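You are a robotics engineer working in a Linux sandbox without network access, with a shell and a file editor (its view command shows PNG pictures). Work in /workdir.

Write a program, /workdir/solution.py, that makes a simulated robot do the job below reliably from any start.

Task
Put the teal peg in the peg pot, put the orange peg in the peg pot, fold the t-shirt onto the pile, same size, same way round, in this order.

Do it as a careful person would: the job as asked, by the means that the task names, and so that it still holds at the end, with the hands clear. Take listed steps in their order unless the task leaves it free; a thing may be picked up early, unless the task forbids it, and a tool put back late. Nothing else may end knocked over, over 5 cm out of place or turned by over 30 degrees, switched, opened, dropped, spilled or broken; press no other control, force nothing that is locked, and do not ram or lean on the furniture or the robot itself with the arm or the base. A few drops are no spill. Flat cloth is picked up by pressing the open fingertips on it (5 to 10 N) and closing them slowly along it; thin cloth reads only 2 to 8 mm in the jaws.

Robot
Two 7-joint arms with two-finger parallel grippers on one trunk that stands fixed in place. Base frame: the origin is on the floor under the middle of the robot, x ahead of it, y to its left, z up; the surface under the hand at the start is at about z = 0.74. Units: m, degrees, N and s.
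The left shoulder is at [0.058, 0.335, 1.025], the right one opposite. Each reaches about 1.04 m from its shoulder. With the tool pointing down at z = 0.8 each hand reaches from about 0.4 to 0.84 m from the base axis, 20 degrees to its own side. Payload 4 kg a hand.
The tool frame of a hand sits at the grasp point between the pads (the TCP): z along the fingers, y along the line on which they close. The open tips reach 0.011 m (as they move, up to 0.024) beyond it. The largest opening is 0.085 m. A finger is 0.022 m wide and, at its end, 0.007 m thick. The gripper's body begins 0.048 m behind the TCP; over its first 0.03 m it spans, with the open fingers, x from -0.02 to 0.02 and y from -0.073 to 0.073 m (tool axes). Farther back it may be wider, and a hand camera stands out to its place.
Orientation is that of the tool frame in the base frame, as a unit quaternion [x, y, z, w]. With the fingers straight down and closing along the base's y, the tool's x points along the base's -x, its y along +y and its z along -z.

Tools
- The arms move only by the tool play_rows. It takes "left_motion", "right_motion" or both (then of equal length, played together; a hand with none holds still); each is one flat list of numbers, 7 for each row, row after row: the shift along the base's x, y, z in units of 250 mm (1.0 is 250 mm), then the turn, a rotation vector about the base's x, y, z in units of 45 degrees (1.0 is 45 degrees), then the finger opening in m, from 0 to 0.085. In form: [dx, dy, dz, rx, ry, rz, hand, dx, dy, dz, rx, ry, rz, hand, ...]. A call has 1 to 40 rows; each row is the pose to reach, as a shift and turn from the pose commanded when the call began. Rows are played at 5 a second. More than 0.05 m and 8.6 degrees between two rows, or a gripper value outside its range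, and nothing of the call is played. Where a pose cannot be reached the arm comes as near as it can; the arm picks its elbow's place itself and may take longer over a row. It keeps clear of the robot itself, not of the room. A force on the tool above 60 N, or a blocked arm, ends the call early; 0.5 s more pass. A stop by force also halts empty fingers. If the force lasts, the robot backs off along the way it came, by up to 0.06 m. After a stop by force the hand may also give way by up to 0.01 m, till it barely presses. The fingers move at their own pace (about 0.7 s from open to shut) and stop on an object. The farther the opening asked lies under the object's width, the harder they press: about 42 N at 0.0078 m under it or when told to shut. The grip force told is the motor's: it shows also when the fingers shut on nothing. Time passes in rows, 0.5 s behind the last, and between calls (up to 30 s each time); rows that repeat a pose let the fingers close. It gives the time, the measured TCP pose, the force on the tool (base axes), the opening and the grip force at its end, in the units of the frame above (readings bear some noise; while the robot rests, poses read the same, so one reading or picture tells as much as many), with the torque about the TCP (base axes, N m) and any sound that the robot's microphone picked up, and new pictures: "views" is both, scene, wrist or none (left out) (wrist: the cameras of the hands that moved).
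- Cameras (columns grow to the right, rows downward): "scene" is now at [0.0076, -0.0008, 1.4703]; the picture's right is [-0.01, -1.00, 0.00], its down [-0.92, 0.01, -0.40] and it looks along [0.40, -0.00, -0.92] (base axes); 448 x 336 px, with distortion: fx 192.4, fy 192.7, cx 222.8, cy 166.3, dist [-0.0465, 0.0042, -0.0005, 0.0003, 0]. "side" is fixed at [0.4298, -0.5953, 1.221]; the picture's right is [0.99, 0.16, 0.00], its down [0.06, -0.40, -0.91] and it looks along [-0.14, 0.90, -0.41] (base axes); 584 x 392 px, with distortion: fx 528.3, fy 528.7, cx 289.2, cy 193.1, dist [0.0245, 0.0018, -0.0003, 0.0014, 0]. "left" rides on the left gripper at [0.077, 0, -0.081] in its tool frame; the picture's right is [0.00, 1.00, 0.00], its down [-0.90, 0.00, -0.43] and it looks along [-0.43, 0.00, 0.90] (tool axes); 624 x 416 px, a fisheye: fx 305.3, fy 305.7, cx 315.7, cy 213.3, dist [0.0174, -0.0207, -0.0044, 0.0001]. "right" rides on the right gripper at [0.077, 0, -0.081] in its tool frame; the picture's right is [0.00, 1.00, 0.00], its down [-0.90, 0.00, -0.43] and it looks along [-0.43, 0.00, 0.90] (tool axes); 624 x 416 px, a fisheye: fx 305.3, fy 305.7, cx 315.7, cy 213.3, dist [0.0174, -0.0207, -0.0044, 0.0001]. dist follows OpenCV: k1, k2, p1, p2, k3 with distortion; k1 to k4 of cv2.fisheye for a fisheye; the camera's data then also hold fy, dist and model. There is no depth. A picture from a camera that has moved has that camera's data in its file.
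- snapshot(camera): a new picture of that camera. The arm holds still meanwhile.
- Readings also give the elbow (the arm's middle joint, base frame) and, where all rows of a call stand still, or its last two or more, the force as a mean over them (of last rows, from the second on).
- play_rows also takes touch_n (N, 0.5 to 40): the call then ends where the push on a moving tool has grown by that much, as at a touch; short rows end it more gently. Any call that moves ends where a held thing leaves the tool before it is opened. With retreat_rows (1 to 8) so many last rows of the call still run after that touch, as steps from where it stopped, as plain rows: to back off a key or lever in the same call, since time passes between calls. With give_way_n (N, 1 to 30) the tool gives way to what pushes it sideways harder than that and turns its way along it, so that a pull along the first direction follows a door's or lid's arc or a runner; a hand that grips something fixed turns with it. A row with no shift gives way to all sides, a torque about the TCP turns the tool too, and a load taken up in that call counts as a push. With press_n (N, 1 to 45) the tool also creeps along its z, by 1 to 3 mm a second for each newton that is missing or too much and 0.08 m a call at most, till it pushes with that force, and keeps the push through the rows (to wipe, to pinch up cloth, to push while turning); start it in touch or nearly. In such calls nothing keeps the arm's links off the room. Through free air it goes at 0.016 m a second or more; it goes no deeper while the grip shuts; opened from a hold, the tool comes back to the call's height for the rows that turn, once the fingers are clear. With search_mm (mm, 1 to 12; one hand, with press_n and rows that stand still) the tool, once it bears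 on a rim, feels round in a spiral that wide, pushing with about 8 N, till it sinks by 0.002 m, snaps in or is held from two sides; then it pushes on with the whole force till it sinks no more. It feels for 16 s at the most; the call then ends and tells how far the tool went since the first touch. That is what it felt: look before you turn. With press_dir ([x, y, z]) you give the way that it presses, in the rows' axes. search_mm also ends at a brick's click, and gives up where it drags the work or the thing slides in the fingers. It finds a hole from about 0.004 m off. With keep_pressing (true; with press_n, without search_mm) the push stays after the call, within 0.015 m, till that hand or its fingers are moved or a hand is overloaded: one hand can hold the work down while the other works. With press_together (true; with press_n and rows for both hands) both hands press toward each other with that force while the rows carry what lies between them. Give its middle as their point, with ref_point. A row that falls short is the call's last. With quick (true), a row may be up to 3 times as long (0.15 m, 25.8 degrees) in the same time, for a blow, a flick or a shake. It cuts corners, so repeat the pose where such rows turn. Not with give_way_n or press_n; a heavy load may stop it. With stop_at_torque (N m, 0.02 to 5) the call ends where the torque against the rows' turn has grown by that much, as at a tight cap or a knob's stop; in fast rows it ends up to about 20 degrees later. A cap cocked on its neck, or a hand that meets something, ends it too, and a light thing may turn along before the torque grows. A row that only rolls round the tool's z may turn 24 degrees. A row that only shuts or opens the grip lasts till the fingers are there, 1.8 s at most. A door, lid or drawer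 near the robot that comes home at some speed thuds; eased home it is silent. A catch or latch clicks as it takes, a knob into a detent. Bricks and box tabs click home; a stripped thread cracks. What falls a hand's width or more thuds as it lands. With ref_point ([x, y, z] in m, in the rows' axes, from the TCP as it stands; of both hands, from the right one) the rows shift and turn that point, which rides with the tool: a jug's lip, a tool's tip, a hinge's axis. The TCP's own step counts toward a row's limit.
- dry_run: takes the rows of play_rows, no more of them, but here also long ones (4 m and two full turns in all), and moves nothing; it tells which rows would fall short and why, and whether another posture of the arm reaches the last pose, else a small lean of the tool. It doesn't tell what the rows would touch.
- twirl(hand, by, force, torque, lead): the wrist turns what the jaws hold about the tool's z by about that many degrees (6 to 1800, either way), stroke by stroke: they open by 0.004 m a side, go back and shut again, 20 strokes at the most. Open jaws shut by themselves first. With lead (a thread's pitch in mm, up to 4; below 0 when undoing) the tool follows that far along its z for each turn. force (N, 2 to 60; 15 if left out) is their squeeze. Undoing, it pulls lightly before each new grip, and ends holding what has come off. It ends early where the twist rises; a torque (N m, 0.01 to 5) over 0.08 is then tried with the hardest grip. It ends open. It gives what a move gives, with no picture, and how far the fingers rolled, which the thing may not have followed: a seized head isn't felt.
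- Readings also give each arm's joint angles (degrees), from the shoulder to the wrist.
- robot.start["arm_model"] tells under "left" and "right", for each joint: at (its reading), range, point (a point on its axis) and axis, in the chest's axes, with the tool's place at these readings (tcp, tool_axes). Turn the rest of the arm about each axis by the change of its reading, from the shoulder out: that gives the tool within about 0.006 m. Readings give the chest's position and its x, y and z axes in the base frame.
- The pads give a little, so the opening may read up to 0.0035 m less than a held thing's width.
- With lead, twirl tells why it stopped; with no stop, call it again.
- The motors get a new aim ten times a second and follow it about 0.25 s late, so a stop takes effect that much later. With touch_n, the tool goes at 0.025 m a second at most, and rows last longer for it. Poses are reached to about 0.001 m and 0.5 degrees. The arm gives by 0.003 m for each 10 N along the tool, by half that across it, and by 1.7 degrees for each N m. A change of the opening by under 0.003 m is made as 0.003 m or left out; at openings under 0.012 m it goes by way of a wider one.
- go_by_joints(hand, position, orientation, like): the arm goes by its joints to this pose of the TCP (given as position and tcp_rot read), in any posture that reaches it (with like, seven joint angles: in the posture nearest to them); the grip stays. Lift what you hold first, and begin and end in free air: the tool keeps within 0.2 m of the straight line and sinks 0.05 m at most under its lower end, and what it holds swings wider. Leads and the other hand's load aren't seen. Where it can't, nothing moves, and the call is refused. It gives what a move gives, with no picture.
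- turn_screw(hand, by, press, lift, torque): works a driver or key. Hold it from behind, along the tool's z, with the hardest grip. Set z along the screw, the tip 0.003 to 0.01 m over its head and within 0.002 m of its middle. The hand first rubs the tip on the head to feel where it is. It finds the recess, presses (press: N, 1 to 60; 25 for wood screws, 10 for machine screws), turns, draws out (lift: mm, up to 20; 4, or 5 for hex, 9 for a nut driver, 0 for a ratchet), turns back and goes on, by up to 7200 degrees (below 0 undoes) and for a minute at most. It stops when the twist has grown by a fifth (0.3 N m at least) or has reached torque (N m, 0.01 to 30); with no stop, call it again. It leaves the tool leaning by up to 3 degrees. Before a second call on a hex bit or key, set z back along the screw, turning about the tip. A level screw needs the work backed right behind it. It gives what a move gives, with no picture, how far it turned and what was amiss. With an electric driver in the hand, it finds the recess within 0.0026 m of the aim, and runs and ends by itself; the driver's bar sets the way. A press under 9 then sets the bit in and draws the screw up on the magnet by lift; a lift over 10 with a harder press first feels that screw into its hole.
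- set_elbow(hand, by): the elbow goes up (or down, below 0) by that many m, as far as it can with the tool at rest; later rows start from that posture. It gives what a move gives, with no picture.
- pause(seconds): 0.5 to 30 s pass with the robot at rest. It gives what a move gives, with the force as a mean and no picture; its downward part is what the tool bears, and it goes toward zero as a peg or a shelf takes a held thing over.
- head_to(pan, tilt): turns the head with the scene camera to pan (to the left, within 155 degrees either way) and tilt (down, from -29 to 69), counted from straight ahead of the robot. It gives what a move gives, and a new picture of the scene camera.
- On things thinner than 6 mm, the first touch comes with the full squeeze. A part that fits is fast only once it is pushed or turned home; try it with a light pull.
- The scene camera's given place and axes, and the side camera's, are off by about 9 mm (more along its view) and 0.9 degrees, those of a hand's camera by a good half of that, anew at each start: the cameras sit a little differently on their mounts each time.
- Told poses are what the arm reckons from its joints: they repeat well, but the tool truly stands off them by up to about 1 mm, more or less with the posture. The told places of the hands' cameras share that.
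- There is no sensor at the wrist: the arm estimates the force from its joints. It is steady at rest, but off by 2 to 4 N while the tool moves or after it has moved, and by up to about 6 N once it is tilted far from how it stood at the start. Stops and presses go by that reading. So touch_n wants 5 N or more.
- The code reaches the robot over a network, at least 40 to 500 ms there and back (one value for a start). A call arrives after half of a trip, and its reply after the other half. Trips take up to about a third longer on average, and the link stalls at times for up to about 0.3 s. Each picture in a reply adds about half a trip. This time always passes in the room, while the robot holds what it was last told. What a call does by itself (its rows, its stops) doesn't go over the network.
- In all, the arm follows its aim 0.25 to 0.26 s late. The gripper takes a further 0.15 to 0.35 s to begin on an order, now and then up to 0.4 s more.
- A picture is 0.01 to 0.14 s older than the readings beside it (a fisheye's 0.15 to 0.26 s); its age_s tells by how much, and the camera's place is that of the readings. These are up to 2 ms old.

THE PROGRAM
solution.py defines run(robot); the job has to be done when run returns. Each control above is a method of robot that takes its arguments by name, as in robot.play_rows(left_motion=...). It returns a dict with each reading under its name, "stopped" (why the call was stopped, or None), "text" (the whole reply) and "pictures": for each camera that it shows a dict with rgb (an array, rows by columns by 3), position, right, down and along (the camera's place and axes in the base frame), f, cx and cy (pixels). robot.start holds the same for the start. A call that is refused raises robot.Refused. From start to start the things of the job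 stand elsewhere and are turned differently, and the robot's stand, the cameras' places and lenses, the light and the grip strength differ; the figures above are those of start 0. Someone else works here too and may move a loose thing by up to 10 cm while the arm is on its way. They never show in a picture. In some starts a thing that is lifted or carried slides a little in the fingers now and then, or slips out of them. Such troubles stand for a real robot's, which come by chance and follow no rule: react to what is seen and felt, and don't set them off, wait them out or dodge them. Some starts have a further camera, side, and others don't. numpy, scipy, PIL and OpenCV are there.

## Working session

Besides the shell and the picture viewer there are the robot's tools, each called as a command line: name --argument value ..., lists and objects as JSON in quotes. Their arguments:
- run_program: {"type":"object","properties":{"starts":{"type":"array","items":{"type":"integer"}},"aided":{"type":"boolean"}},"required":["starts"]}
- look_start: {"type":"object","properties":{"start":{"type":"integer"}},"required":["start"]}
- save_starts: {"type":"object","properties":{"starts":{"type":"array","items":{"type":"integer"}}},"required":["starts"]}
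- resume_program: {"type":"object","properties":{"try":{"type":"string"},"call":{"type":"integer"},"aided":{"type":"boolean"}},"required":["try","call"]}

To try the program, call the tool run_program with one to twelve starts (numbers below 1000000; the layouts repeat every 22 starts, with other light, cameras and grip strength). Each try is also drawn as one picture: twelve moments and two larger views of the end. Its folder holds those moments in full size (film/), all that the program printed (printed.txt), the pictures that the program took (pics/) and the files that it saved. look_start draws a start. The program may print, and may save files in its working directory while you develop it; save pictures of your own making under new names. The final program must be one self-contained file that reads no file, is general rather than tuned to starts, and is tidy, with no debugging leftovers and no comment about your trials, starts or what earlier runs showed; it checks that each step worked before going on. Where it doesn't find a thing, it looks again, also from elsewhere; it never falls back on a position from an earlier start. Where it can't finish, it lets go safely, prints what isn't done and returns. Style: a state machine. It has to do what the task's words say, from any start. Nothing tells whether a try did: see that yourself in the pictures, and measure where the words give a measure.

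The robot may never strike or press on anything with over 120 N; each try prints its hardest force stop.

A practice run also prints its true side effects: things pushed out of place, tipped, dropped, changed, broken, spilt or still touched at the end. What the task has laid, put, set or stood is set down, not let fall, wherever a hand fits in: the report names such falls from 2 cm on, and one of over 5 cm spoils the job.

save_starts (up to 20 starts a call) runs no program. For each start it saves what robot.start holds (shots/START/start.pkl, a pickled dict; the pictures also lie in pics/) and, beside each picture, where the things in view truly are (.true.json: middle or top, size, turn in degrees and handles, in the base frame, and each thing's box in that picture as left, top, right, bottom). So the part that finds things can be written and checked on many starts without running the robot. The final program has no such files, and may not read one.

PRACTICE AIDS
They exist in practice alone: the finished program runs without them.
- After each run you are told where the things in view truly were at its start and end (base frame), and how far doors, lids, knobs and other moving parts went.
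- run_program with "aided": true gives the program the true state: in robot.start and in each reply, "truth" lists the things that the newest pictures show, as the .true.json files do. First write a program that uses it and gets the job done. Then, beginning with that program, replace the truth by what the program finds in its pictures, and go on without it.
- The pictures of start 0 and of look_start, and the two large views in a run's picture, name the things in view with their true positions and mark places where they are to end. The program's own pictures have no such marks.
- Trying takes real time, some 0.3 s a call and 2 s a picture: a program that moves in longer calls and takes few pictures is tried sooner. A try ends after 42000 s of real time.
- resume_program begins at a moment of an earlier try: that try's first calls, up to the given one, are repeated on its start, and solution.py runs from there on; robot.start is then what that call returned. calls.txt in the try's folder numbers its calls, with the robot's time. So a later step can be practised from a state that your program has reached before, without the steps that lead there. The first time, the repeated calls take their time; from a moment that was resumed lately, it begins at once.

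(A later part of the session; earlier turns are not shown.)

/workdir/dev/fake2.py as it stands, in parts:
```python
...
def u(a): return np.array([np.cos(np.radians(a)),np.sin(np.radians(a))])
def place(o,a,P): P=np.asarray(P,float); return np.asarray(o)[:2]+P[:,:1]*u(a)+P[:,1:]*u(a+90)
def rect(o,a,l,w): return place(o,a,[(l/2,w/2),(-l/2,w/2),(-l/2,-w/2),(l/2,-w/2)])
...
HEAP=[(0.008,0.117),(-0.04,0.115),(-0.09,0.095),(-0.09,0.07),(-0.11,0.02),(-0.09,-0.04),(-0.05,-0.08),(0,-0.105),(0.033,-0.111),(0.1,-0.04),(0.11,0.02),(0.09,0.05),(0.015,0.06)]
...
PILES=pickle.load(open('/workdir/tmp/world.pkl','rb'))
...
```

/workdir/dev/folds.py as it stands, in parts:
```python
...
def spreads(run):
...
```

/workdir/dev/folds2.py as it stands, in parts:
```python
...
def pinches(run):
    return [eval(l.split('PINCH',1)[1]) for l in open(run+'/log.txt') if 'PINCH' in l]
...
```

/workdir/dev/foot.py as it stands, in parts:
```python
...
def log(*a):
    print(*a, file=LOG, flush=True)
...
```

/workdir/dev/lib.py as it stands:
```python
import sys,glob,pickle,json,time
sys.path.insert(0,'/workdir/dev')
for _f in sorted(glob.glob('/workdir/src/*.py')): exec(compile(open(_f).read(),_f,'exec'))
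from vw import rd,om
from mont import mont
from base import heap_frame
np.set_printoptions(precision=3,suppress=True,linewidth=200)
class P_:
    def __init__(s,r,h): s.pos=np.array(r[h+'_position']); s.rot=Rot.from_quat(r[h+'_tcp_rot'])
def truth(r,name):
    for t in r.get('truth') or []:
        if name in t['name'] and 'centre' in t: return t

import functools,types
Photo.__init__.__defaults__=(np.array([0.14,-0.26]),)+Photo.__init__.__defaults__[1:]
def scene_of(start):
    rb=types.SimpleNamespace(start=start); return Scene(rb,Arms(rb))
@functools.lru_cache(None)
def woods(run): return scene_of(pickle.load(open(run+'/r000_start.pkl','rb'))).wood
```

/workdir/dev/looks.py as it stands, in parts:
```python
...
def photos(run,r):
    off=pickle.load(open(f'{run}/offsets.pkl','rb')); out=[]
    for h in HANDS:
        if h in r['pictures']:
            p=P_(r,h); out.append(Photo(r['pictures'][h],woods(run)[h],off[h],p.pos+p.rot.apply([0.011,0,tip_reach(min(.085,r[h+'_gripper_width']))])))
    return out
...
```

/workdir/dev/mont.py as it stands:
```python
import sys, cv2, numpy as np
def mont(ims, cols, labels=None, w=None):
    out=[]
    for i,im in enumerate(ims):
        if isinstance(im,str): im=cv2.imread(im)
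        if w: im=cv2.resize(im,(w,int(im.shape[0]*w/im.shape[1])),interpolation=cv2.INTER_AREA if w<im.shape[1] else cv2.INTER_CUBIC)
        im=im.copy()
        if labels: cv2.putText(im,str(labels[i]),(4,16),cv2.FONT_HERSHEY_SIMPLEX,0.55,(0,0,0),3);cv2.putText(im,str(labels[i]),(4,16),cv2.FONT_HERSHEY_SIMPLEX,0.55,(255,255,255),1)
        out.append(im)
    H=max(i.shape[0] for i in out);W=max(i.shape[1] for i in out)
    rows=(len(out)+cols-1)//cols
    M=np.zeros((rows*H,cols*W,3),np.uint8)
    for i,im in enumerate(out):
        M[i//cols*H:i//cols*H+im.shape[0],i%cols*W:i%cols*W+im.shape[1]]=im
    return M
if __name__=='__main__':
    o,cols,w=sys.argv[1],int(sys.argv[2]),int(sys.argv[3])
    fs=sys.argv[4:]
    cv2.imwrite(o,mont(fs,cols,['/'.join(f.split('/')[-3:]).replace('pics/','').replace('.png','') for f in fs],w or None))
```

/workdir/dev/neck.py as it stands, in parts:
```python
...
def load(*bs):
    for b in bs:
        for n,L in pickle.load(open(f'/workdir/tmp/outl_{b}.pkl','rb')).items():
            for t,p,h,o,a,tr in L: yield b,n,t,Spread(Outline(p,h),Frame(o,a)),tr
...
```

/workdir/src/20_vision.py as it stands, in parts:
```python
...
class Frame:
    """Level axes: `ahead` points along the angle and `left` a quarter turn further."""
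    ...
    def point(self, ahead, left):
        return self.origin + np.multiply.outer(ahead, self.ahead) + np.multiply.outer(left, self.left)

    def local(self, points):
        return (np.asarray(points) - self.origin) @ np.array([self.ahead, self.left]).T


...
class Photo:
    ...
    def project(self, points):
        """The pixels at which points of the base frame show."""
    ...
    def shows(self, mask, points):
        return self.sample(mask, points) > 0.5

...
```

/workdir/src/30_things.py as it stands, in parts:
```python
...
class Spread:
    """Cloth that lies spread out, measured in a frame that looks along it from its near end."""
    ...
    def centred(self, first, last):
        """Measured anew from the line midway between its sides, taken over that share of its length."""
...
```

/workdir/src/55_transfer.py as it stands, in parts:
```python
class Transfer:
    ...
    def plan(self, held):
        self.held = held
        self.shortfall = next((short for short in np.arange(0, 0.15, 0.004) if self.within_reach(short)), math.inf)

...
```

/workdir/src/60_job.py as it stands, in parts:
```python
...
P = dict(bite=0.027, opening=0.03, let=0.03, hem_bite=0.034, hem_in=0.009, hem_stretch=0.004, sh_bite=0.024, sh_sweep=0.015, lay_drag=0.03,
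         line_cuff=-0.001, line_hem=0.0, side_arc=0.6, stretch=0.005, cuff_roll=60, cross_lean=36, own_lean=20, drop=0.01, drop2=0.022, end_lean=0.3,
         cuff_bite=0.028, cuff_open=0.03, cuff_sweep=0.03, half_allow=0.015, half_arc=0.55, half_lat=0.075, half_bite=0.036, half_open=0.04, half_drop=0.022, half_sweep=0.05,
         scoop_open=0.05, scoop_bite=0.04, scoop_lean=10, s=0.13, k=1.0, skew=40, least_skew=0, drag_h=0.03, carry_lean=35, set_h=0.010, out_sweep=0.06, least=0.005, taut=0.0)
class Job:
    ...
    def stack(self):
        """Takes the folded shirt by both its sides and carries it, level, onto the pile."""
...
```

```bash
cd /workdir; cat > dev/across.py <<'E'
# packet after fold_across with the strip's outline (hem half blue, collar half mirrored red): across.py BATCH [starts]
import sys; sys.path.insert(0,'/workdir/dev')
from folds2 import *
ims=[];lab=[];res=.001;half=.16
for n in eval(sys.argv[2]):
    run=f'/workdir/runs/{sys.argv[1]}_start{n}'; S=spreads(run); PI=pinches(run)
    st=[s for s in S if s[0]=='fold_second_side'][-1][1].centred(.15,.9); pk=[s for s in S if s[0]=='fold_across'][-1]
    fr=Frame(st.frame.point(.229+.11,0),st.frame.angle); phs=photos(run,pk[3])
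    a,l=np.meshgrid(np.arange(half,-half,-res),np.arange(half,-half,-res),indexing='ij'); P3=np.dstack([fr.point(a,l),np.full_like(a,.75)])
    im=np.zeros(a.shape+(3,),np.uint8); best=np.full(a.shape,9.)
    for ph in phs:
        uv=ph.project(P3).astype(np.float32); I=cv2.remap(np.ascontiguousarray(ph.data['rgb'][...,::-1]),uv[...,0],uv[...,1],cv2.INTER_CUBIC)
        d=np.linalg.norm(P3[...,:2]-ph.position[:2],axis=-1)+3*~ph.shows(ph.clear,P3); k=d<best; im[k]=I[k]; best[k]=d[k]
    px=lambda q:np.round(np.stack([half-np.asarray(q)[...,1],half-np.asarray(q)[...,0]],-1)/res).astype(np.int32)
    L=st.local
    for p in px(L[L[:,0]>.229]-[.339,0])[::3]: cv2.circle(im,tuple(p),0,(255,0,0),-1)
    M=L[L[:,0]<.229]*[-1,1]+[.458-.339,0]
    for p in px(M)[::3]: cv2.circle(im,tuple(p),0,(0,0,255),-1)
    g=[p for p in PI if p['tag']=='fold_across'][-1]['hands']
    for h,v in g.items(): cv2.circle(im,tuple(px(st.frame.local(v[0][:2])*[-1,1]+[.458-.339,0])),3,(255,255,255),1)
    s=Spread(pk[1].outline,st.frame); loc=st.frame.local(s.outline.points)
    ims.append(im); lab.append(f"{n} {[round(v[3]*1000,1) for v in g.values()]}")
    print(n,'strip',round(st.length,3),'packet',(loc.min(0)*1000).round(),(loc.max(0)*1000).round(),np.ptp(loc,axis=0).round(3),'top',pk[2]['top_z'],'neck',st.frame.local(pk[2]['neck'][:2]).round(3),pk[2]['neck'][2])
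cv2.imwrite('/workdir/tmp/a.png',mont(ims,6,lab))
E
python3 dev/across.py 014 "[87,97,99,100,103,105,106,107,108,110,121,122]"
```

```text
87 strip 0.446 packet [245. -94.] [485.  90.] [0.239 0.184] top 0.778 neck [0.468 0.018] 0.742
97 strip 0.443 packet [246. -89.] [483.  94.] [0.237 0.183] top 0.784 neck [ 0.465 -0.005] 0.752
99 strip 0.448 packet [244. -97.] [471.  85.] [0.227 0.181] top 0.782 neck [ 0.465 -0.002] 0.743
100 strip 0.447 packet [ 239. -108.] [461.  92.] [0.222 0.2  ] top 0.786 neck [ 0.426 -0.011] 0.763
103 strip 0.442 packet [239. -90.] [470.  87.] [0.232 0.177] top 0.779 neck [ 0.462 -0.013] 0.742
105 strip 0.436 packet [236. -89.] [478.  89.] [0.242 0.177] top 0.783 neck [0.461 0.011] 0.742
106 strip 0.439 packet [236. -98.] [475. 118.] [0.239 0.216] top 0.778 neck [ 0.464 -0.013] 0.742
107 strip 0.451 packet [235. -92.] [455. 100.] [0.22  0.192] top 0.791 neck [0.441 0.015] 0.765
108 strip 0.446 packet [240. -96.] [461.  94.] [0.221 0.19 ] top 0.785 neck [ 0.454 -0.005] 0.752
110 strip 0.446 packet [ 237. -106.] [469. 105.] [0.232 0.21 ] top 0.776 neck [ 0.463 -0.012] 0.742
121 strip 0.444 packet [ 245. -101.] [465.  97.] [0.22  0.198] top 0.789 neck [0.442 0.005] 0.764
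122 strip 0.44 packet [ 243. -101.] [480.  99.] [0.237 0.2  ] top 0.781 neck [ 0.449 -0.017] 0.765
```

View /workdir/tmp/a.png

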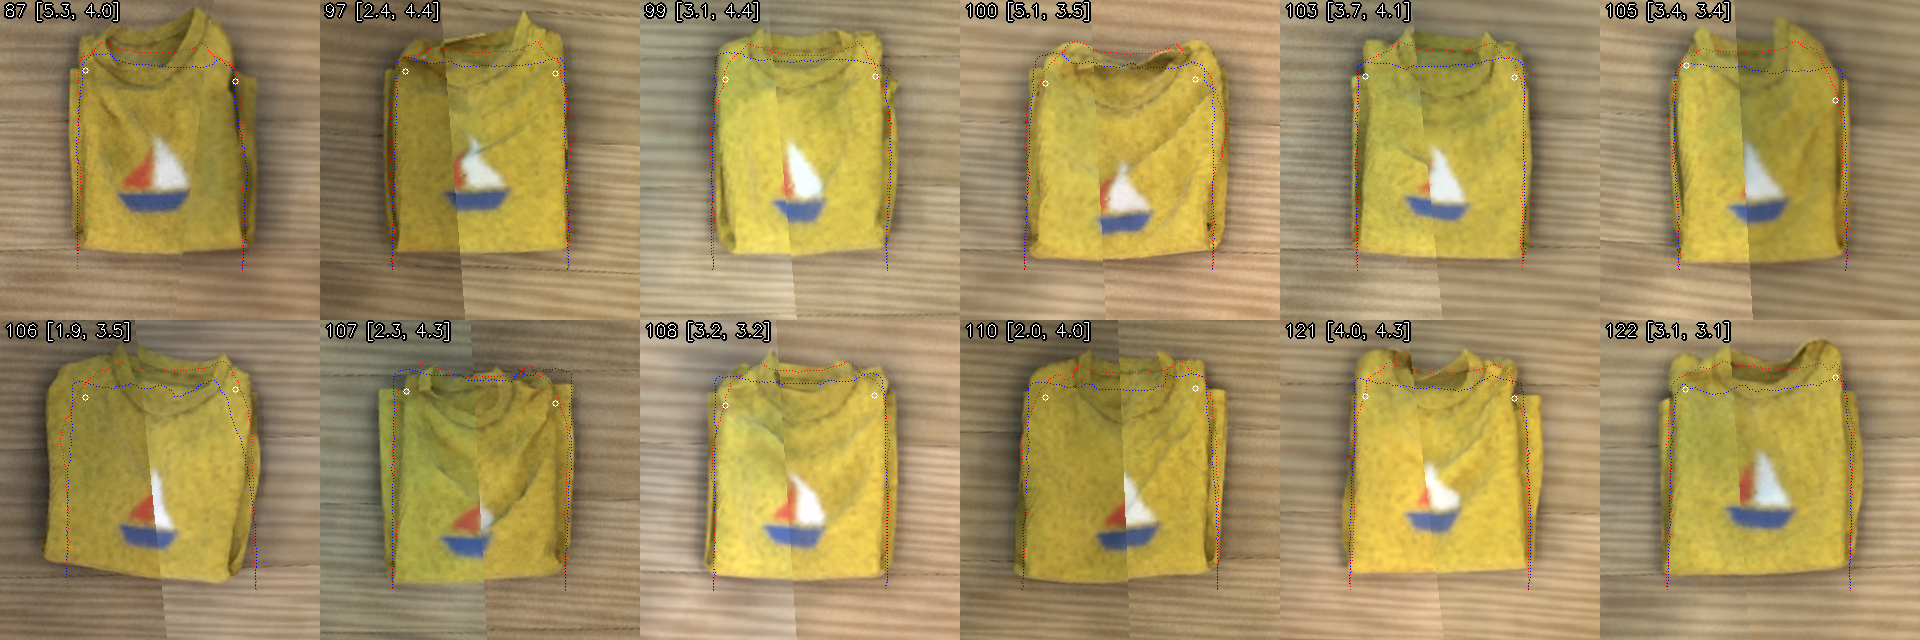

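```bash
cd /workdir; HALF=0.27 python3 dev/looks.py 014 "[87,97,99,100,103,105,106,107,108,110,121,122]" spread_by,turn_over 0.0022 8 1; grep -h "spread {" runs/014_start*/log.txt | awk '{print $(NF-2),$NF}' | head -80 | tr '\n' ';'
```

```text
0.325 0.0982;0.423 0.1377;0.437 0.1382;0.445 0.1097;0.447 0.0784;0.221 0.0391;0.227 0.0383;0.28 0.0857;0.447 0.1346;0.426 0.1393;0.436 0.1042;0.441 0.0707;0.231 0.0373;0.342 0.1108;0.441 0.1422;0.433 0.144;0.429 0.1056;0.437 0.0704;0.241 0.0376;0.322 0.1025;0.447 0.1442;0.432 0.1396;0.44 0.1118;0.44 0.0763;0.241 0.0435;0.349 0.1075;0.449 0.1441;0.441 0.1436;0.449 0.1071;0.451 0.0746;0.22 0.0379;0.347 0.1085;0.46 0.1375;0.437 0.143;0.442 0.1073;0.446 0.0732;0.22 0.0387;0.327 0.1024;0.445 0.1413;0.434 0.1403;0.438 0.1139;0.445 0.0799;0.232 0.0432;0.332 0.1056;0.442 0.1437;0.434 0.1427;0.444 0.1095;0.442 0.0735;0.22 0.0383;0.332 0.105;0.447 0.1379;0.429 0.1428;0.439 0.1091;0.439 0.0765;0.237 0.0413;0.283 0.0836;0.443 0.1388;0.436 0.1395;0.447 0.1015;0.446 0.0692;0.24 0.0392;0.279 0.0841;0.429 0.1346;0.432 0.1403;0.444 0.1071;0.444 0.0739;0.237 0.0384;0.341 0.1063;0.444 0.1455;0.442 0.146;0.446 0.1112;0.449 0.0745;0.227 0.0376;
```

View /workdir/tmp/a.png

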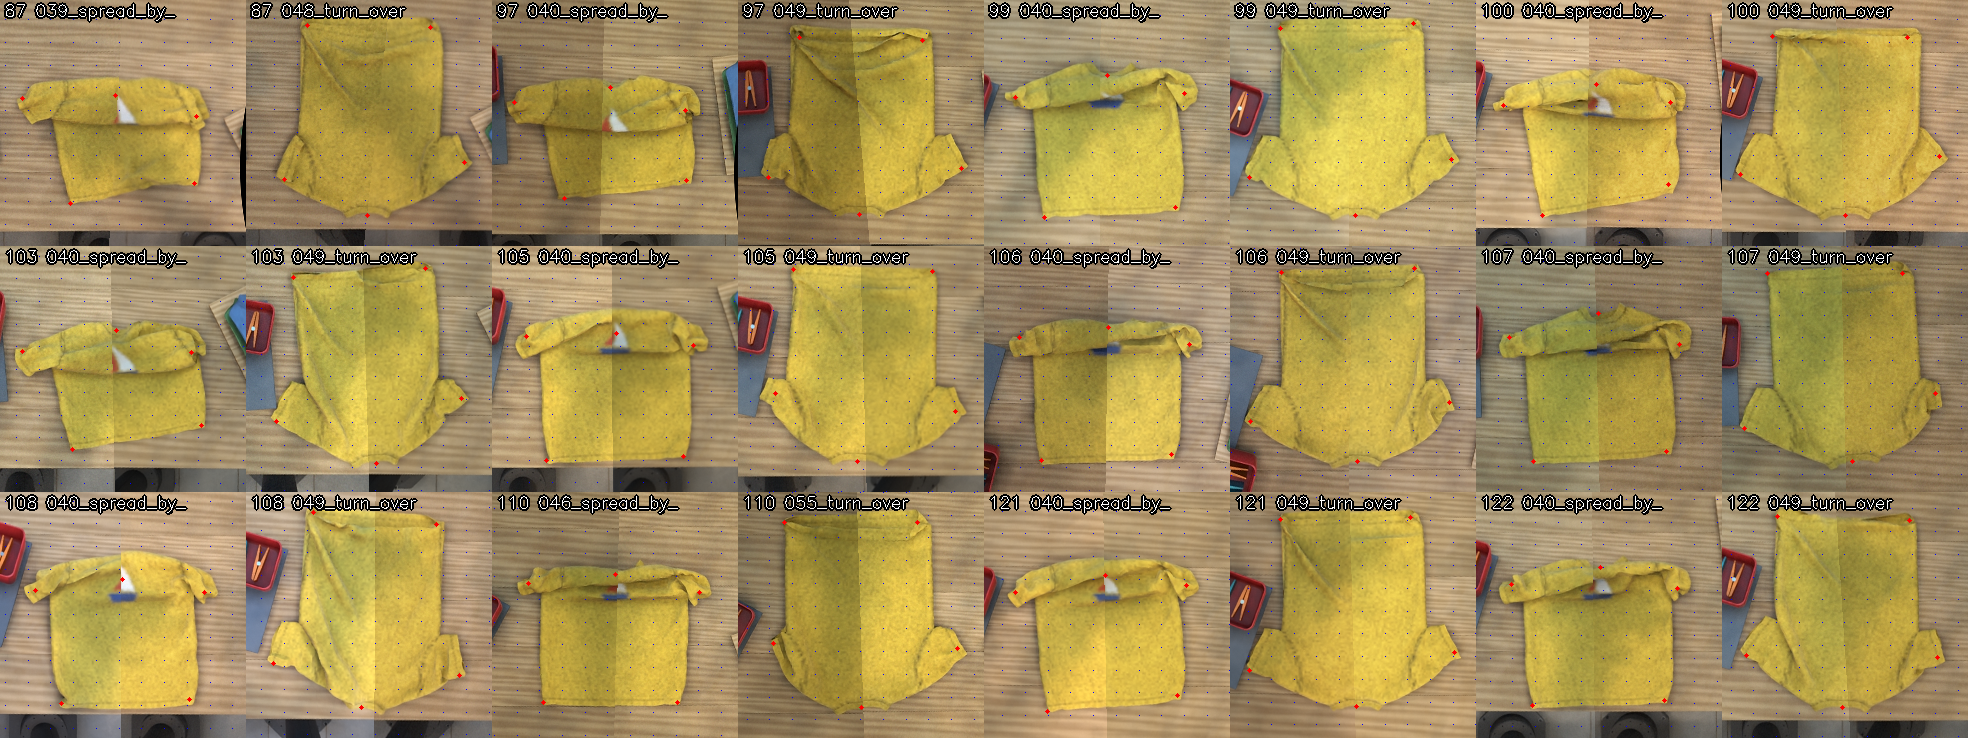

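```bash
cd /workdir; cat > dev/bites.py <<'E'
import glob,re,collections
for b in ('007','008','009','012','013','014'):
    for run in sorted(glob.glob(f'/workdir/runs/{b}_start*')):
        L=open(run+'/log.txt').read().split('\n')
        try: P=eval(L[0])
        except: continue
        pi=[eval(l.split('PINCH',1)[1]) for l in L if 'PINCH' in l]
        s=[(p['tag'][5:8],h[0],round(v[3]*1000,1)) for p in pi if 'side' in p['tag'] for h,v in p['hands'].items() if (h=='left')==('first' in p['tag'])]
        tr=[l for l in L if 'TRY' in l and 'side' in l and l.split()[2]!='0']
        print(run[14:],{k:P.get(k) for k in ('bite','opening','let','drop','sweep','side_arc','own_lean','stretch')if k in P}.values(),s,len(tr))
E
python3 dev/bites.py | sed 's/dict_values//'
```

```text
007_start44 ([0.6, 20, 0.005]) [] 0
007_start45 ([0.6, 20, 0.005]) [] 0
007_start46 ([0.6, 20, 0.005]) [] 0
007_start47 ([0.6, 20, 0.005]) [] 0
007_start48 ([0.6, 20, 0.005]) [] 0
007_start49 ([0.6, 20, 0.005]) [] 0
007_start53 ([0.6, 20, 0.005]) [] 0
007_start55 ([0.6, 20, 0.005]) [] 0
007_start56 ([0.6, 20, 0.005]) [] 0
007_start62 ([0.6, 20, 0.005]) [] 0
007_start63 ([0.6, 20, 0.005]) [] 0
007_start65 ([0.6, 20, 0.005]) [] 0
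008_start66 ([0.012, 0.022, 0.6, 20, 0.005]) [] 0
008_start67 ([0.012, 0.022, 0.6, 20, 0.005]) [('fir', 'l', 0.0), ('fir', 'l', 0.0), ('fir', 'l', 0.0), ('fir', 'l', 0.0)] 0
008_start68 ([0.012, 0.022, 0.6, 20, 0.005]) [('fir', 'l', 0.0), ('fir', 'l', 0.0), ('fir', 'l', 0.0), ('fir', 'l', 0.0)] 0
008_start69 ([0.012, 0.022, 0.8, 20, 0.005]) [] 0
008_start70 ([0.012, 0.022, 0.6, 20, 0.005]) [] 0
008_start71 ([0.012, 0.022, 0.6, 20, 0.005]) [('fir', 'l', 1.2), ('sec', 'r', 0.0), ('sec', 'r', 0.0), ('sec', 'r', 0.0), ('sec', 'r', 0.0)] 0
008_start72 ([0.012, 0.022, 0.6, 20, 0.005]) [] 0
008_start73 ([0.012, 0.0, 0.6, 20, 0.005]) [] 0
008_start74 ([0.012, 0.022, 0.6, 20, 0.005]) [('fir', 'l', 0.0), ('fir', 'l', 0.0), ('fir', 'l', 2.1), ('sec', 'r', 0.0), ('sec', 'r', 0.0), ('sec', 'r', 0.0), ('sec', 'r', 0.0)] 0
008_start75 ([0.012, 0.022, 0.45, 20, 0.005]) [] 0
008_start76 ([0.006, 0.022, 0.6, 20, 0.005]) [('fir', 'l', 0.0), ('fir', 'l', 0.0), ('fir', 'l', 0.0), ('fir', 'l', 0.0)] 0
008_start77 ([0.012, 0.022, 0.6, 20, 0.005]) [('fir', 'l', 0.0), ('fir', 'l', 0.0), ('fir', 'l', 0.0), ('fir', 'l', 0.0)] 0
009_start78 ([0.022, 0.03, 0.03, 0.01, 0.03, 0.6, 20, 0.005]) [('fir', 'l', 2.4), ('sec', 'r', 2.4)] 0
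009_start79 ([0.028, 0.03, 0.03, 0.01, 0.03, 0.6, 20, 0.005]) [('fir', 'l', 4.3), ('sec', 'r', 2.4)] 0
009_start81 ([0.037, 0.03, 0.03, 0.01, 0.03, 0.6, 20, 0.005]) [('fir', 'l', 3.1), ('sec', 'r', 3.6)] 0
009_start82 ([0.027, 0.02, 0.03, 0.01, 0.03, 0.6, 20, 0.005]) [('fir', 'l', 2.0), ('sec', 'r', 3.1)] 0
009_start83 ([0.022, 0.04, 0.03, 0.01, 0.03, 0.6, 20, 0.005]) [('fir', 'l', 2.0), ('sec', 'r', 2.5)] 0
009_start84 ([0.03, 0.045, 0.03, 0.01, 0.03, 0.6, 20, 0.005]) [('fir', 'l', 2.6), ('sec', 'r', 2.3)] 0
009_start85 ([0.022, 0.03, 0.03, 0.01, 0.03, 0.6, 20, 0.005]) [('fir', 'l', 3.5), ('sec', 'r', 2.0)] 0
009_start86 ([0.028, 0.03, 0.03, 0.01, 0.03, 0.6, 20, 0.005]) [('fir', 'l', 3.2), ('sec', 'r', 3.2)] 0
009_start88 ([0.037, 0.03, 0.03, 0.01, 0.03, 0.6, 20, 0.005]) [('fir', 'l', 3.6), ('sec', 'r', 3.1)] 0
009_start89 ([0.027, 0.02, 0.03, 0.01, 0.03, 0.6, 20, 0.005]) [('fir', 'l', 2.3), ('sec', 'r', 2.3)] 0
009_start90 ([0.022, 0.04, 0.03, 0.01, 0.03, 0.6, 20, 0.005]) [('fir', 'l', 2.5), ('sec', 'r', 2.0)] 2
009_start91 ([0.03, 0.045, 0.03, 0.01, 0.03, 0.6, 20, 0.005]) [('fir', 'l', 2.4), ('sec', 'r', 3.5)] 0
012_start100 ([0.027, 0.03, 0.03, 0.01, 0.6, 20, 0.005]) [('fir', 'l', 3.9), ('sec', 'r', 2.3)] 0
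012_start101 ([0.027, 0.03, 0.03, 0.01, 0.6, 20, 0.005]) [('fir', 'l', 4.1), ('sec', 'r', 3.6)] 0
012_start103 ([0.027, 0.03, 0.03, 0.01, 0.6, 20, 0.005]) [('fir', 'l', 3.7), ('sec', 'r', 4.1)] 0
012_start104 ([0.027, 0.03, 0.03, 0.01, 0.6, 20, 0.005]) [('fir', 'l', 3.2), ('sec', 'r', 4.0)] 0
012_start92 ([0.027, 0.03, 0.03, 0.01, 0.6, 20, 0.005]) [('fir', 'l', 2.8), ('sec', 'r', 3.2)] 0
012_start93 ([0.027, 0.03, 0.03, 0.01, 0.6, 20, 0.005]) [('fir', 'l', 3.7), ('sec', 'r', 2.3)] 0
012_start94 ([0.027, 0.03, 0.03, 0.01, 0.6, 20, 0.005]) [('fir', 'l', 3.2), ('sec', 'r', 3.6)] 0
012_start95 ([0.027, 0.03, 0.03, 0.01, 0.6, 20, 0.005]) [('fir', 'l', 2.7), ('sec', 'r', 3.7)] 0
012_start96 ([0.027, 0.03, 0.03, 0.01, 0.6, 20, 0.005]) [('fir', 'l', 3.6), ('sec', 'r', 4.4)] 0
012_start97 ([0.027, 0.03, 0.03, 0.01, 0.6, 20, 0.005]) [] 0
012_start98 ([0.027, 0.03, 0.03, 0.01, 0.6, 20, 0.005]) [('fir', 'l', 3.2), ('sec', 'r', 3.5)] 0
012_start99 ([0.027, 0.03, 0.03, 0.01, 0.6, 20, 0.005]) [('fir', 'l', 3.9), ('sec', 'r', 2.9)] 0
013_start104 ([0.027, 0.03, 0.03, 0.01, 0.6, 20, 0.005]) [('fir', 'l', 3.6), ('sec', 'r', 3.6)] 0
013_start79 ([0.027, 0.03, 0.03, 0.01, 0.6, 20, 0.005]) [('fir', 'l', 3.5), ('sec', 'r', 2.4)] 1
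013_start82 ([0.027, 0.03, 0.03, 0.01, 0.6, 20, 0.005]) [('fir', 'l', 2.7), ('sec', 'r', 2.7)] 0
013_start84 ([0.027, 0.03, 0.03, 0.01, 0.6, 20, 0.005]) [('fir', 'l', 2.0), ('sec', 'r', 4.3)] 0
013_start88 ([0.027, 0.03, 0.03, 0.01, 0.6, 20, 0.005]) [('fir', 'l', 2.8), ('sec', 'r', 3.9)] 0
013_start90 ([0.027, 0.03, 0.03, 0.01, 0.6, 20, 0.005]) [('fir', 'l', 2.8), ('sec', 'r', 3.6)] 0
013_start92 ([0.027, 0.03, 0.03, 0.01, 0.6, 20, 0.005]) [('fir', 'l', 2.8), ('sec', 'r', 4.0)] 0
013_start94 ([0.027, 0.03, 0.03, 0.01, 0.6, 20, 0.005]) [('fir', 'l', 3.6), ('sec', 'r', 4.3)] 0
013_start95 ([0.027, 0.03, 0.03, 0.01, 0.6, 20, 0.005]) [('fir', 'l', 3.1), ('sec', 'r', 4.1)] 0
013_start97 ([0.027, 0.03, 0.03, 0.01, 0.6, 20, 0.005]) [('fir', 'l', 2.4), ('sec', 'r', 3.6)] 0
013_start98 ([0.027, 0.03, 0.03, 0.01, 0.6, 20, 0.005]) [('fir', 'l', 2.4), ('sec', 'r', 3.2)] 0
013_start99 ([0.027, 0.03, 0.03, 0.01, 0.6, 20, 0.005]) [('fir', 'l', 3.6), ('sec', 'r', 2.3)] 0
014_start100 ([0.027, 0.03, 0.03, 0.01, 0.6, 20, 0.005]) [('fir', 'l', 2.3), ('sec', 'r', 2.7)] 0
014_start103 ([0.027, 0.03, 0.03, 0.01, 0.6, 20, 0.005]) [('fir', 'l', 4.4), ('sec', 'r', 4.1)] 0
014_start105 ([0.027, 0.03, 0.03, 0.01, 0.6, 20, 0.005]) [('fir', 'l', 3.4), ('sec', 'r', 4.9)] 0
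014_start106 ([0.027, 0.03, 0.03, 0.01, 0.6, 20, 0.005]) [('fir', 'l', 1.9), ('sec', 'r', 4.0)] 0
014_start107 ([0.027, 0.03, 0.03, 0.01, 0.6, 20, 0.005]) [('fir', 'l', 2.3), ('sec', 'r', 3.6)] 0
014_start108 ([0.027, 0.03, 0.03, 0.01, 0.6, 20, 0.005]) [('fir', 'l', 4.0), ('sec', 'r', 4.4)] 0
014_start110 ([0.027, 0.03, 0.03, 0.01, 0.6, 20, 0.005]) [('fir', 'l', 2.0), ('sec', 'r', 4.0)] 0
014_start121 ([0.027, 0.03, 0.03, 0.01, 0.6, 20, 0.005]) [('fir', 'l', 4.0), ('sec', 'r', 3.6)] 0
014_start122 ([0.027, 0.03, 0.03, 0.01, 0.6, 20, 0.005]) [('fir', 'l', 3.1), ('sec', 'r', 4.3)] 0
014_start87 ([0.027, 0.03, 0.03, 0.01, 0.6, 20, 0.005]) [('fir', 'l', 2.9), ('sec', 'r', 3.2)] 0
014_start97 ([0.027, 0.03, 0.03, 0.01, 0.6, 20, 0.005]) [('fir', 'l', 2.7), ('sec', 'r', 4.4)] 0
014_start99 ([0.027, 0.03, 0.03, 0.01, 0.6, 20, 0.005]) [('fir', 'l', 3.6), ('sec', 'r', 2.9)] 0
```

```bash
cd /workdir; ls shots | tr '\n' ' '; cat dev/fake2.py; cat dev/fake.py | head -80
```

```text
0 1 10 11 12 13 14 15 16 17 18 19 2 20 21 22 23 24 25 26 27 28 29 3 30 31 32 33 34 35 36 37 38 39 4 5 6 7 8 9 # offline stand-in: kinematics + flat rendering + scripted cloth
import sys,pickle,json,os,copy,io,contextlib,traceback
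sys.path.insert(0,'/workdir/dev')
import numpy as np,cv2
from scipy.spatial.transform import Rotation as Rot
from kin import Kin
from base import heap_frame
H=('left','right')
def u(a): return np.array([np.cos(np.radians(a)),np.sin(np.radians(a))])
def place(o,a,P): P=np.asarray(P,float); return np.asarray(o)[:2]+P[:,:1]*u(a)+P[:,1:]*u(a+90)
def rect(o,a,l,w): return place(o,a,[(l/2,w/2),(-l/2,w/2),(-l/2,-w/2),(l/2,-w/2)])
def sym(h): return h+[(a,-l) for a,l in h[::-1]]
HEAP=[(0.008,0.117),(-0.04,0.115),(-0.09,0.095),(-0.09,0.07),(-0.11,0.02),(-0.09,-0.04),(-0.05,-0.08),(0,-0.105),(0.033,-0.111),(0.1,-0.04),(0.11,0.02),(0.09,0.05),(0.015,0.06)]
LAY1=sym([(-0.2,0.155),(0,0.155),(-0.005,0.215),(0.02,0.21),(0.075,0.135),(0.11,0.045)])
FLAT=sym([(0,0.045),(0.012,0.06),(0.042,0.135),(0.13,0.222),(0.195,0.17),(0.185,0.155),(0.435,0.155)])
def segd(a,b,c,d):
    t=np.linspace(0,1,9)[:,None];P=a+(b-a)*t;v=d-c;s=np.clip((P-c)@v/max(v@v,1e-12),0,1)[:,None]
    return np.linalg.norm(P-c-s*v,axis=1).min()
PILES=pickle.load(open('/workdir/tmp/world.pkl','rb'))
class Fake:
    class Refused(Exception): pass
    def __init__(s,n):
        s.start=pickle.load(open(f'/workdir/shots/{n}/start.pkl','rb')); s.W=copy.deepcopy(PILES[n%22])
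        s.K={h:Kin(s.start,h) for h in H}; s.q={h:s.K[h].q0.copy() for h in H}
        s.cmd={h:(np.array(s.start[h+'_position']),Rot.from_quat(s.start[h+'_tcp_rot'])) for h in H}
        s.g={h:0.085 for h in H}; s.held={h:None for h in H}; s.t=0; s.stage=0; s.awake=0; s.calls=0; s.npics=0
        s.cloth=place(*s.W['heap'],HEAP); s.cz=0.744; s.rays={}; s.tag=''; s.stat={}; s.info={}; s.head=s.start['head pan, tilt']
    def worst(s,k,v):
        d=s.stat.setdefault(s.tag,{}); 
        if v<d.get(k,9e9): d[k]=v; s.info[s.tag,k]=f"(c{s.calls} "+' '.join(f'{np.round(s.cmd[h][0],2)}' if k!='lim' else f'{np.degrees(s.q[h]).round().astype(int)}' for h in H)+')'
    def caps(s,h):
        p,R,_,P=s.K[h].fk(s.q[h]); z=R[:,2]; w=s.g[h]/2+0.025
        return [(P[1],P[3],.046),(P[3],P[5],.046),(P[5],p-.12*z,.046),(p-.12*z,p-.07*z,.038),(p-.05*z+R[:,1]*(w-.01),p-.05*z-R[:,1]*(w-.01),.02),(p-.04*z,p+.012*z,.012),(p+R@[.077,0,-.09],p+R@[.04,0,-.1],.02)]
    def check(s):
        C={h:s.caps(h) for h in H}
        s.worst('arms',min(segd(a,b,c,d)-r-r2 for a,b,r in C['left'] for c,d,r2 in C['right']))
        for h in H:
            s.worst('lim',np.degrees(np.minimum(s.q[h]-s.K[h].lim[:,0],s.K[h].lim[:,1]-s.q[h])[[0,1,2,4,5,6]].min()))
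            s.worst('-j3',-abs(np.degrees(s.q[h][2])))
            for i,(a,b,r) in enumerate(C[h][2:]):
                P=np.linspace(a,b,5)
                if i!=3: s.worst('table',P[:,2].min()-r-0.74)
                for k,(l,w,top) in (('pot',(.12,.1,.786)),('pile',(.26,.21,.791))):
                    if i==3 and (k=='pot' and 'peg' in s.tag or k=='pile' and s.tag.startswith('stack')): continue
                    o,an=s.W[k]; L=np.abs((P[:,:2]-o)@np.array([u(an),u(an+90)]).T)-[l/2,w/2]
                    s.worst(k,np.linalg.norm(np.maximum(np.c_[L,P[:,2]-top],0),axis=1).min()-r)
    def tips(s,h): return s.cmd[h][0]+s.cmd[h][1].apply([0,0,.024])
    def reply(s,cams,text=''):
        r={'stopped':None,'text':text,'time_s':round(s.t,1),'pictures':{}}; s.calls+=1
        for h in H:
            r[h+'_position']=s.cmd[h][0].tolist(); r[h+'_tcp_rot']=s.cmd[h][1].as_quat().tolist(); r[h+'_wrist_force']=[0,0,0];r[h+'_grasp_force']=0
            r[h+'_gripper_width']=s.g[h] if s.g[h]>0 or not s.held[h] else (0.007 if s.held[h][0]=='cloth' else 0.0187); r[h+'_joint angles']=np.degrees(s.q[h]).round(1).tolist()
        if os.environ.get('V'): sys.stderr.write(f"{s.tag[:14]:14s} "+' | '.join(f"{np.round(s.cmd[h][0],2)} {np.degrees(s.q[h]).round().astype(int)}" for h in H)+'\n')
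        for c in cams: r['pictures'][c]=s.render(c); s.npics+=1
        return r
    def render(s,c):
        p=dict(s.start['pictures'][c])
        if c=='scene':
            A=Rot.from_euler('ZY',[s.head[0],s.head[1]],degrees=True).as_matrix(); p['right'],p['down'],p['along']=-A[:,1],-A[:,2],A[:,0]
        else:
            pos,R=s.cmd[c]; p['position']=pos+R.apply([.077,0,-.081]); p['right'],p['down'],p['along']=R.apply([[0,1,0],[-.9028,0,-.4301],[-.4301,0,.9028]])
        hh,ww=p['rgb'].shape[:2]
        if c not in s.rays:
            Km=np.array([[p['f'],0,p['cx']],[0,p['fy'],p['cy']],[0,0,1.]]);px=np.dstack(np.meshgrid(np.arange(ww),np.arange(hh))).reshape(-1,1,2).astype(float)
            f=(cv2.fisheye.undistortPoints if p['model']=='fisheye' else cv2.undistortPoints)(px,Km,np.array(p['dist'],float))[:,0]; s.rays[c]=np.c_[np.clip(f,-10,10),np.ones(len(f))].astype(np.float32)
        d=s.rays[c]@np.array([p['right'],p['down'],p['along']],np.float32); d=d[:,:2]/np.minimum(d[:,2:],-0.05)
        im=np.full((hh,ww,3),115,np.uint8)
        def paint(poly,z,col):
            lo=poly.min(0)-.01;res=max(0.0007,np.ptp(poly,axis=0).max()/700);M=np.zeros(tuple((np.ptp(poly,axis=0)[::-1]/res+.02/res).astype(int)+2),np.uint8);cv2.fillPoly(M,[np.round((poly-lo)/res).astype(np.int32)],1)
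            g=((np.array(p['position'][:2])-lo+d*(z-p['position'][2]))/res).astype(np.float32).reshape(hh,ww,2)
            im[cv2.remap(M,g[...,0],g[...,1],cv2.INTER_NEAREST)>0]=col
        W=s.W
        paint(rect(*W['table'],.8,1.2),.74,(184,160,123)); paint(rect(*W['mat'],.14,.24),.746,(110,125,140))
        paint(rect(*W['pile'],.218,.178),.782,(70,110,190)); paint(rect(W['pile'][0]-.07*u(W['pile'][1]),0,.03,.03),.791,(200,50,60))
        paint(rect(*W['pot'],.12,.1),.786,(170,25,35))
        for k,col in (('teal',(30,150,160)),('orange',(235,120,50))):
            if not any(v and v[0]==k for v in s.held.values()): paint(rect(*W[k],.076,.02),.753,col)
        paint(s.cloth,s.cz,(215,190,55)); p['rgb']=im; return p
    def released(s,T):
        s.stage+=1
        if len(T)==2: m=(T['left']+T['right'])[:2]/2; d=T['left']-T['right']; a=np.degrees(np.arctan2(d[1],d[0]))-90
        t=s.tag
        if t=='spread_by_cuffs': s.cloth=place(m,a,LAY1); return
        if t in('turn_over','smooth_out'): s.o=m-u(a)*(0.41 if t=='turn_over' else 0.065); s.a=a; s.loc=np.array(FLAT)
        if t=='fold_first_side': s.loc[:,1]=np.minimum(s.loc[:,1],.095)
        if t=='fold_second_side': s.loc[:,1]=np.maximum(s.loc[:,1],-.095)
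        if t.startswith('fold_across'):
            if (m-s.o)@u(s.a)>.229: s.loc[:,0]=np.where(s.loc[:,0]>.229,.229,.458-s.loc[:,0])
            else: s.loc[:,0]=np.minimum(s.loc[:,0],.229)
        if t.startswith('stack'): s.cloth=rect(*s.W['pile'],.229,.19); s.cz=.797
        else: s.cloth=place(s.o,s.a,s.loc)
    def play_rows(s,views=None,**k):
        M={h:np.array(k[h+'_motion']).reshape(-1,7) for h in H if h+'_motion' in k}; n=len(list(M.values())[0]); assert 1<=n<=40 and all(len(m)==n for m in M.values())
        O=dict(s.cmd); text=''; stop=None
        for i in range(n):
            rel={}
            for h,m in M.items():
                p=O[h][0]+m[i,:3]*.25; R=Rot.from_rotvec(m[i,3:6]*45,degrees=True)*O[h][1]
                d=np.linalg.norm(p-s.cmd[h][0]);a=np.degrees((R*s.cmd[h][1].inv()).magnitude()); assert d<=.05 and a<=8.6,(d,a)
                s.q[h],e,er=s.K[h].step(s.q[h],p,R.as_matrix()); s.cmd[h]=(p,R)
                s.worst('-err',-e)
                if m[i,6]==0 and s.g[h]>0:
                    t=s.tips(h)
                    for c in ('teal','orange'):
                        if np.linalg.norm(t[:2]-s.W[c][0])<.03: s.held[h]=(c,R.inv().apply(np.r_[s.W[c][0],.753]-p),R.inv().apply(np.r_[u(s.W[c][1]),0]))
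                    if not s.held[h] and t[2]<.8 and cv2.pointPolygonTest(s.cloth.astype(np.float32),tuple(t[:2]),True)>-.013: s.held[h]=('cloth',)
                    s.t+=.7
                if m[i,6]>0 and s.held[h]:
                    if s.held[h][0]=='cloth': rel[h]=s.tips(h)
                    else: v=R.apply(s.held[h][2]); s.W[s.held[h][0]]=((p+R.apply(s.held[h][1]))[:2],np.degrees(np.arctan2(v[1],v[0])))
                    s.held[h]=None
                s.g[h]=m[i,6]
            if rel: s.released(rel); s.awake+=1.5
            s.check(); s.t+=.2
            if any(v and v[0]=='cloth' for v in s.held.values()): s.awake+=.2
        s.t+=.75
        if any(v and v[0]=='cloth' for v in s.held.values()): s.awake+=1.1
        return s.reply({'wrist':list(M),'both':list(M)+['scene'],'scene':['scene'],None:[]}[views],text)
    def go_by_joints(s,hand,position,orientation,like):
        R=Rot.from_quat(orientation); s.q[hand]=s.K[hand].step(np.radians(like),np.array(position),R.as_matrix(),iters=30)[0]; s.cmd[hand]=(np.array(position),R); s.t+=4; s.worst('unwind',1)
        return s.reply([])
    def head_to(s,pan,tilt): s.head=(pan,tilt); s.t+=1.5; return s.reply(['scene'])
    def pause(s,seconds): s.t+=seconds; return s.reply([])
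def one(n,patch):
    G={'__name__':'sol'}; import glob,types
    m=types.ModuleType('sol'); sys.modules['sol']=m; G=m.__dict__
    for f in sorted(glob.glob('/workdir/src/*.py')): exec(compile(open(f).read(),f,'exec'),G)
    G['Photo'].commonest_tint=lambda *a:np.array([.137,-.256])
    G['mount_offset']=lambda *a:(np.zeros(3),0.5)
    G['log']=lambda *a:print(*a[:4]) if 'SHORT' in a[0] else None; G['TAG']=['']
    if patch: G['P'].update(patch)
    R=Fake(n); J=G['Job']
    for name in [k for k,v in vars(J).items() if callable(v) and v.__code__.co_argcount==1 and k not in('run','__init__')]:
        def w(f,name=name):
            def g(self): R.tag=name; return f(self)
            g.__name__=name; return g
        setattr(J,name,w(getattr(J,name)))
    o=io.StringIO()
    with contextlib.redirect_stdout(o):
        try: G['run'](R)
        except Exception: print(' '.join(traceback.format_exc().split()[-30:]))
    LIM={'arms':.02,'lim':6,'-j3':-110,'table':.004,'pot':.006,'pile':.006,'-err':-.003,'unwind':2}
    bad=[f"{t}:{k}={v:.3g}{R.info[t,k] if k!='unwind' else ''}" for t,d in R.stat.items() for k,v in d.items() if v<LIM[k] and k!='unwind' and not(t=='survey' and k in('unwind','-j3'))]
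    return f"{n} stage {R.stage} t {R.t:.0f} awake {R.awake:.0f} calls {R.calls} pics {R.npics} {' '.join(bad)} | {o.getvalue().strip()[-600:] if 'on pile' not in o.getvalue() else 'ok '+o.getvalue().split('on pile')[0].strip().replace('array','')}"
if __name__=='__main__':
    from multiprocessing import Pool
    patch=eval(sys.argv[2]) if len(sys.argv)>2 else {}
    with Pool(2) as p:
        for l in p.starmap(one,[(n,patch) for n in eval(sys.argv[1])]): print(l)
# kinematic stand-in to catch coding errors and row-limit violations before a slow try
import sys,pickle,json,os,runpy,copy,numpy as np
from scipy.spatial.transform import Rotation as Rot
class Fake:
    class Refused(Exception): pass
    def __init__(s,n):
        s.start=pickle.load(open(f'/workdir/shots/{n}/start.pkl','rb'))
        T=[]
        for c in ('scene','left','right'): T+=json.load(open(f'/workdir/shots/{n}/pics/000_{c}.true.json'))['things']
        s.start['truth']=T; s.r=copy.copy(s.start); s.r['text']=''
    def play_rows(s,**k):
        s.r=copy.copy(s.r);n=0
        for h in('left','right'):
            if h+'_motion' not in k: continue
            R=np.array(k[h+'_motion']).reshape(-1,7);n=len(R);assert 1<=n<=40
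            p=np.zeros(3);q=Rot.identity();q0=Rot.from_quat(s.r[h+'_tcp_rot'])
            for row in R:
                p2=row[:3]*.25;q2=Rot.from_rotvec(row[3:6]*45,degrees=True)
                d=np.linalg.norm(p2-p);a=np.degrees((q2*q.inv()).magnitude())
                assert d<=0.0501 and (a<=8.6 or (d<1e-5 and a<24)),(d,a)
                p,q=p2,q2
            s.r[h+'_position']=list(np.round(s.r[h+'_position']+p,4));s.r[h+'_position']=[float(v) for v in s.r[h+'_position']];s.r[h+'_tcp_rot']=list((q*q0).as_quat());s.r[h+'_gripper_width']=max(R[-1,6],0.004)
        s.r['time_s']=round(s.r['time_s']+0.8+0.2*n,1);s.r['pictures']=s.start['pictures'] if k.get('views') else {}
        return s.r
    def head_to(s,**k): return s.r
    def pause(s,**k): return s.r
if __name__=='__main__':
  for n in sys.argv[1:]:
    os.makedirs(f'/workdir/tmp/start{n}',exist_ok=True);os.chdir(f'/workdir/tmp/start{n}')
    runpy.run_path('/workdir/solution.py')['run'](Fake(int(n)))
```

look_start --start 14

```text
time_s: 0.0
left_position: [0.484, 0.5761, 1.0515]
left_tcp_rot: [0.0, 1.0, 0.0, 0.0]
left_wrist_force: [0.0, 0.0, 0.0]
left_ft_torque: [0.0, 0.0, 0.0]
left_gripper_width: 0.0853
left_grasp_force: 0.1
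left_joint angles: [-8.8, 27.2, 35.9, 74.0, -15.7, 83.7, -136.6]
left_elbow: [0.2519, 0.3671, 1.3971]
right_position: [0.3764, 0.0093, 1.0175]
right_tcp_rot: [0.001, 1.0, 0.001, 0.0]
right_wrist_force: [0.0, 0.0, 0.0]
right_ft_torque: [0.0, 0.0, 0.0]
right_gripper_width: 0.0853
right_grasp_force: 0.0
right_joint angles: [46.8, 22.5, 0.0, 83.5, -0.1, 73.9, 133.1]
right_elbow: [0.174, -0.216, 1.414]
chest position: [-0.0, -0.0, 1.0247]
chest axes: [[1.0, 0.0, 0.0], [0.0, 1.0, 0.0], [0.0, 0.0, 1.0]]
head pan, tilt: [27.7, 47.5]
pictures: runs/015_start14/pics/000_scene.png, runs/015_start14/pics/000_right.png, runs/015_start14/pics/000_left.png, runs/015_start14/pics/000_side.png
```

```bash
cd /workdir; cat > dev/plan.py <<'E'
# map of layouts: plan.py [layouts] cols
import sys,pickle; sys.path.insert(0,'/workdir/dev')
import numpy as np,cv2
from fake2 import *
from mont import mont
ims=[];lab=[]
for n in eval(sys.argv[1]):
    W=PILES[n]; im=np.full((420,520,3),255,np.uint8); px=lambda P:np.round(np.stack([260-np.asarray(P)[...,1]*250,380-np.asarray(P)[...,0]*250],-1)).astype(np.int32)
    for k,l,w,c in (('table',.8,1.2,(150,190,210)),('mat',.14,.24,(140,125,110)),('pile',.229,.189,(190,110,70)),('pot',.12,.1,(35,25,170))): cv2.fillPoly(im,[px(rect(*W[k],l,w))],c)
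    cv2.fillPoly(im,[px(place(*W['heap'],HEAP))],(55,190,215)); cv2.circle(im,tuple(px(W['pile'][0]+.09*u(W['pile'][1]))),4,(0,0,0),-1)
    for s in (1,-1):
        cv2.circle(im,tuple(px([.058,s*.335])),3,(0,0,0),-1)
        for r in (.71,.9): cv2.circle(im,tuple(px([.058,s*.335])),int(r*250),(0,120,0),1)
    ims.append(im); lab.append(f"{n} t{W['table'][1]:.0f} p{W['pile'][1]:.0f}")
cv2.imwrite('/workdir/tmp/a.png',mont(ims,int(sys.argv[2]),lab))
E
python3 dev/plan.py "[14,21,11,12,7,9,15,0]" 4; python3 - <<'E'
import pickle,numpy as np
W=pickle.load(open('/workdir/tmp/world.pkl','rb'))
for n in range(22): print(n,{k:(np.round(v[0],2).tolist(),round(float(v[1]))) for k,v in W[n].items() if k in('table','pile','pot','heap')})
E
```

```text
0 {'table': ([0.59, -0.04], 0), 'pile': ([0.4, -0.47], 21), 'heap': ([0.35, -0.04], 4), 'pot': ([0.52, 0.25], -118)}
1 {'table': ([0.61, -0.07], 0), 'pile': ([0.54, -0.47], 0), 'heap': ([0.47, -0.03], 26), 'pot': ([0.57, 0.17], -68)}
2 {'table': ([0.67, -0.12], 0), 'pile': ([0.5, -0.54], -21), 'heap': ([0.47, -0.15], 6), 'pot': ([0.62, 0.16], -85)}
3 {'table': ([0.59, -0.25], 0), 'pile': ([0.37, -0.62], 2), 'heap': ([0.36, -0.26], 9), 'pot': ([0.52, 0.09], -85)}
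4 {'table': ([0.64, -0.15], 0), 'pile': ([0.49, -0.56], 21), 'heap': ([0.53, -0.22], -3), 'pot': ([0.61, 0.18], -89)}
5 {'table': ([0.63, -0.04], 0), 'pile': ([0.53, -0.42], 16), 'heap': ([0.5, 0.04], -7), 'pot': ([0.55, 0.26], -101)}
6 {'table': ([0.57, -0.08], 0), 'pile': ([0.48, -0.47], -21), 'heap': ([0.44, -0.05], -9), 'pot': ([0.51, 0.22], -96)}
7 {'table': ([0.66, -0.14], 0), 'pile': ([0.54, -0.56], -26), 'heap': ([0.45, -0.13], 5), 'pot': ([0.6, 0.17], -86)}
8 {'table': ([0.62, -0.07], 0), 'pile': ([0.56, -0.5], -12), 'heap': ([0.42, -0.1], 22), 'pot': ([0.54, 0.24], -80)}
9 {'table': ([0.76, -0.17], 0), 'pile': ([0.65, -0.56], 10), 'heap': ([0.68, -0.18], 24), 'pot': ([0.72, 0.11], -87)}
10 {'table': ([0.74, -0.15], 0), 'pile': ([0.56, -0.53], 28), 'heap': ([0.63, -0.18], 31), 'pot': ([0.72, 0.18], -93)}
11 {'table': ([0.6, -0.28], 0), 'pile': ([0.5, -0.69], -23), 'heap': ([0.5, -0.22], 24), 'pot': ([0.57, 0.08], -110)}
12 {'table': ([0.81, -0.08], 0), 'pile': ([0.82, -0.54], 8), 'heap': ([0.65, -0.03], 12), 'pot': ([0.74, 0.16], -107)}
13 {'table': ([0.72, -0.09], 0), 'pile': ([0.55, -0.47], 11), 'heap': ([0.54, -0.12], 28), 'pot': ([0.69, 0.14], -113)}
14 {'table': ([0.8, 0.45], 46), 'pile': ([0.95, 0.14], 66), 'heap': ([0.72, 0.35], 61), 'pot': ([0.59, 0.53], 120)}
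15 {'table': ([0.72, -0.18], 0), 'pile': ([0.63, -0.59], 29), 'heap': ([0.61, -0.23], 28), 'pot': ([0.65, 0.09], -100)}
16 {'table': ([0.71, -0.1], 0), 'pile': ([0.6, -0.52], 2), 'heap': ([0.5, -0.07], -4), 'pot': ([0.68, 0.12], -79)}
17 {'table': ([0.76, -0.13], 0), 'pile': ([0.65, -0.55], 18), 'heap': ([0.58, -0.12], -4), 'pot': ([0.71, 0.12], -103)}
18 {'table': ([0.56, -0.14], 0), 'pile': ([0.41, -0.56], -11), 'heap': ([0.48, -0.16], 12), 'pot': ([0.31, 0.1], 166)}
19 {'table': ([0.61, -0.11], 0), 'pile': ([0.55, -0.5], -15), 'heap': ([0.46, -0.22], 28), 'pot': ([0.59, 0.2], 88)}
20 {'table': ([0.76, -0.15], 0), 'pile': ([0.69, -0.53], -15), 'heap': ([0.63, -0.21], 23), 'pot': ([0.72, 0.17], -106)}
21 {'table': ([0.77, 0.29], 0), 'pile': ([0.58, -0.14], 30), 'heap': ([0.65, 0.23], 21), 'pot': ([0.78, 0.67], -83)}
```

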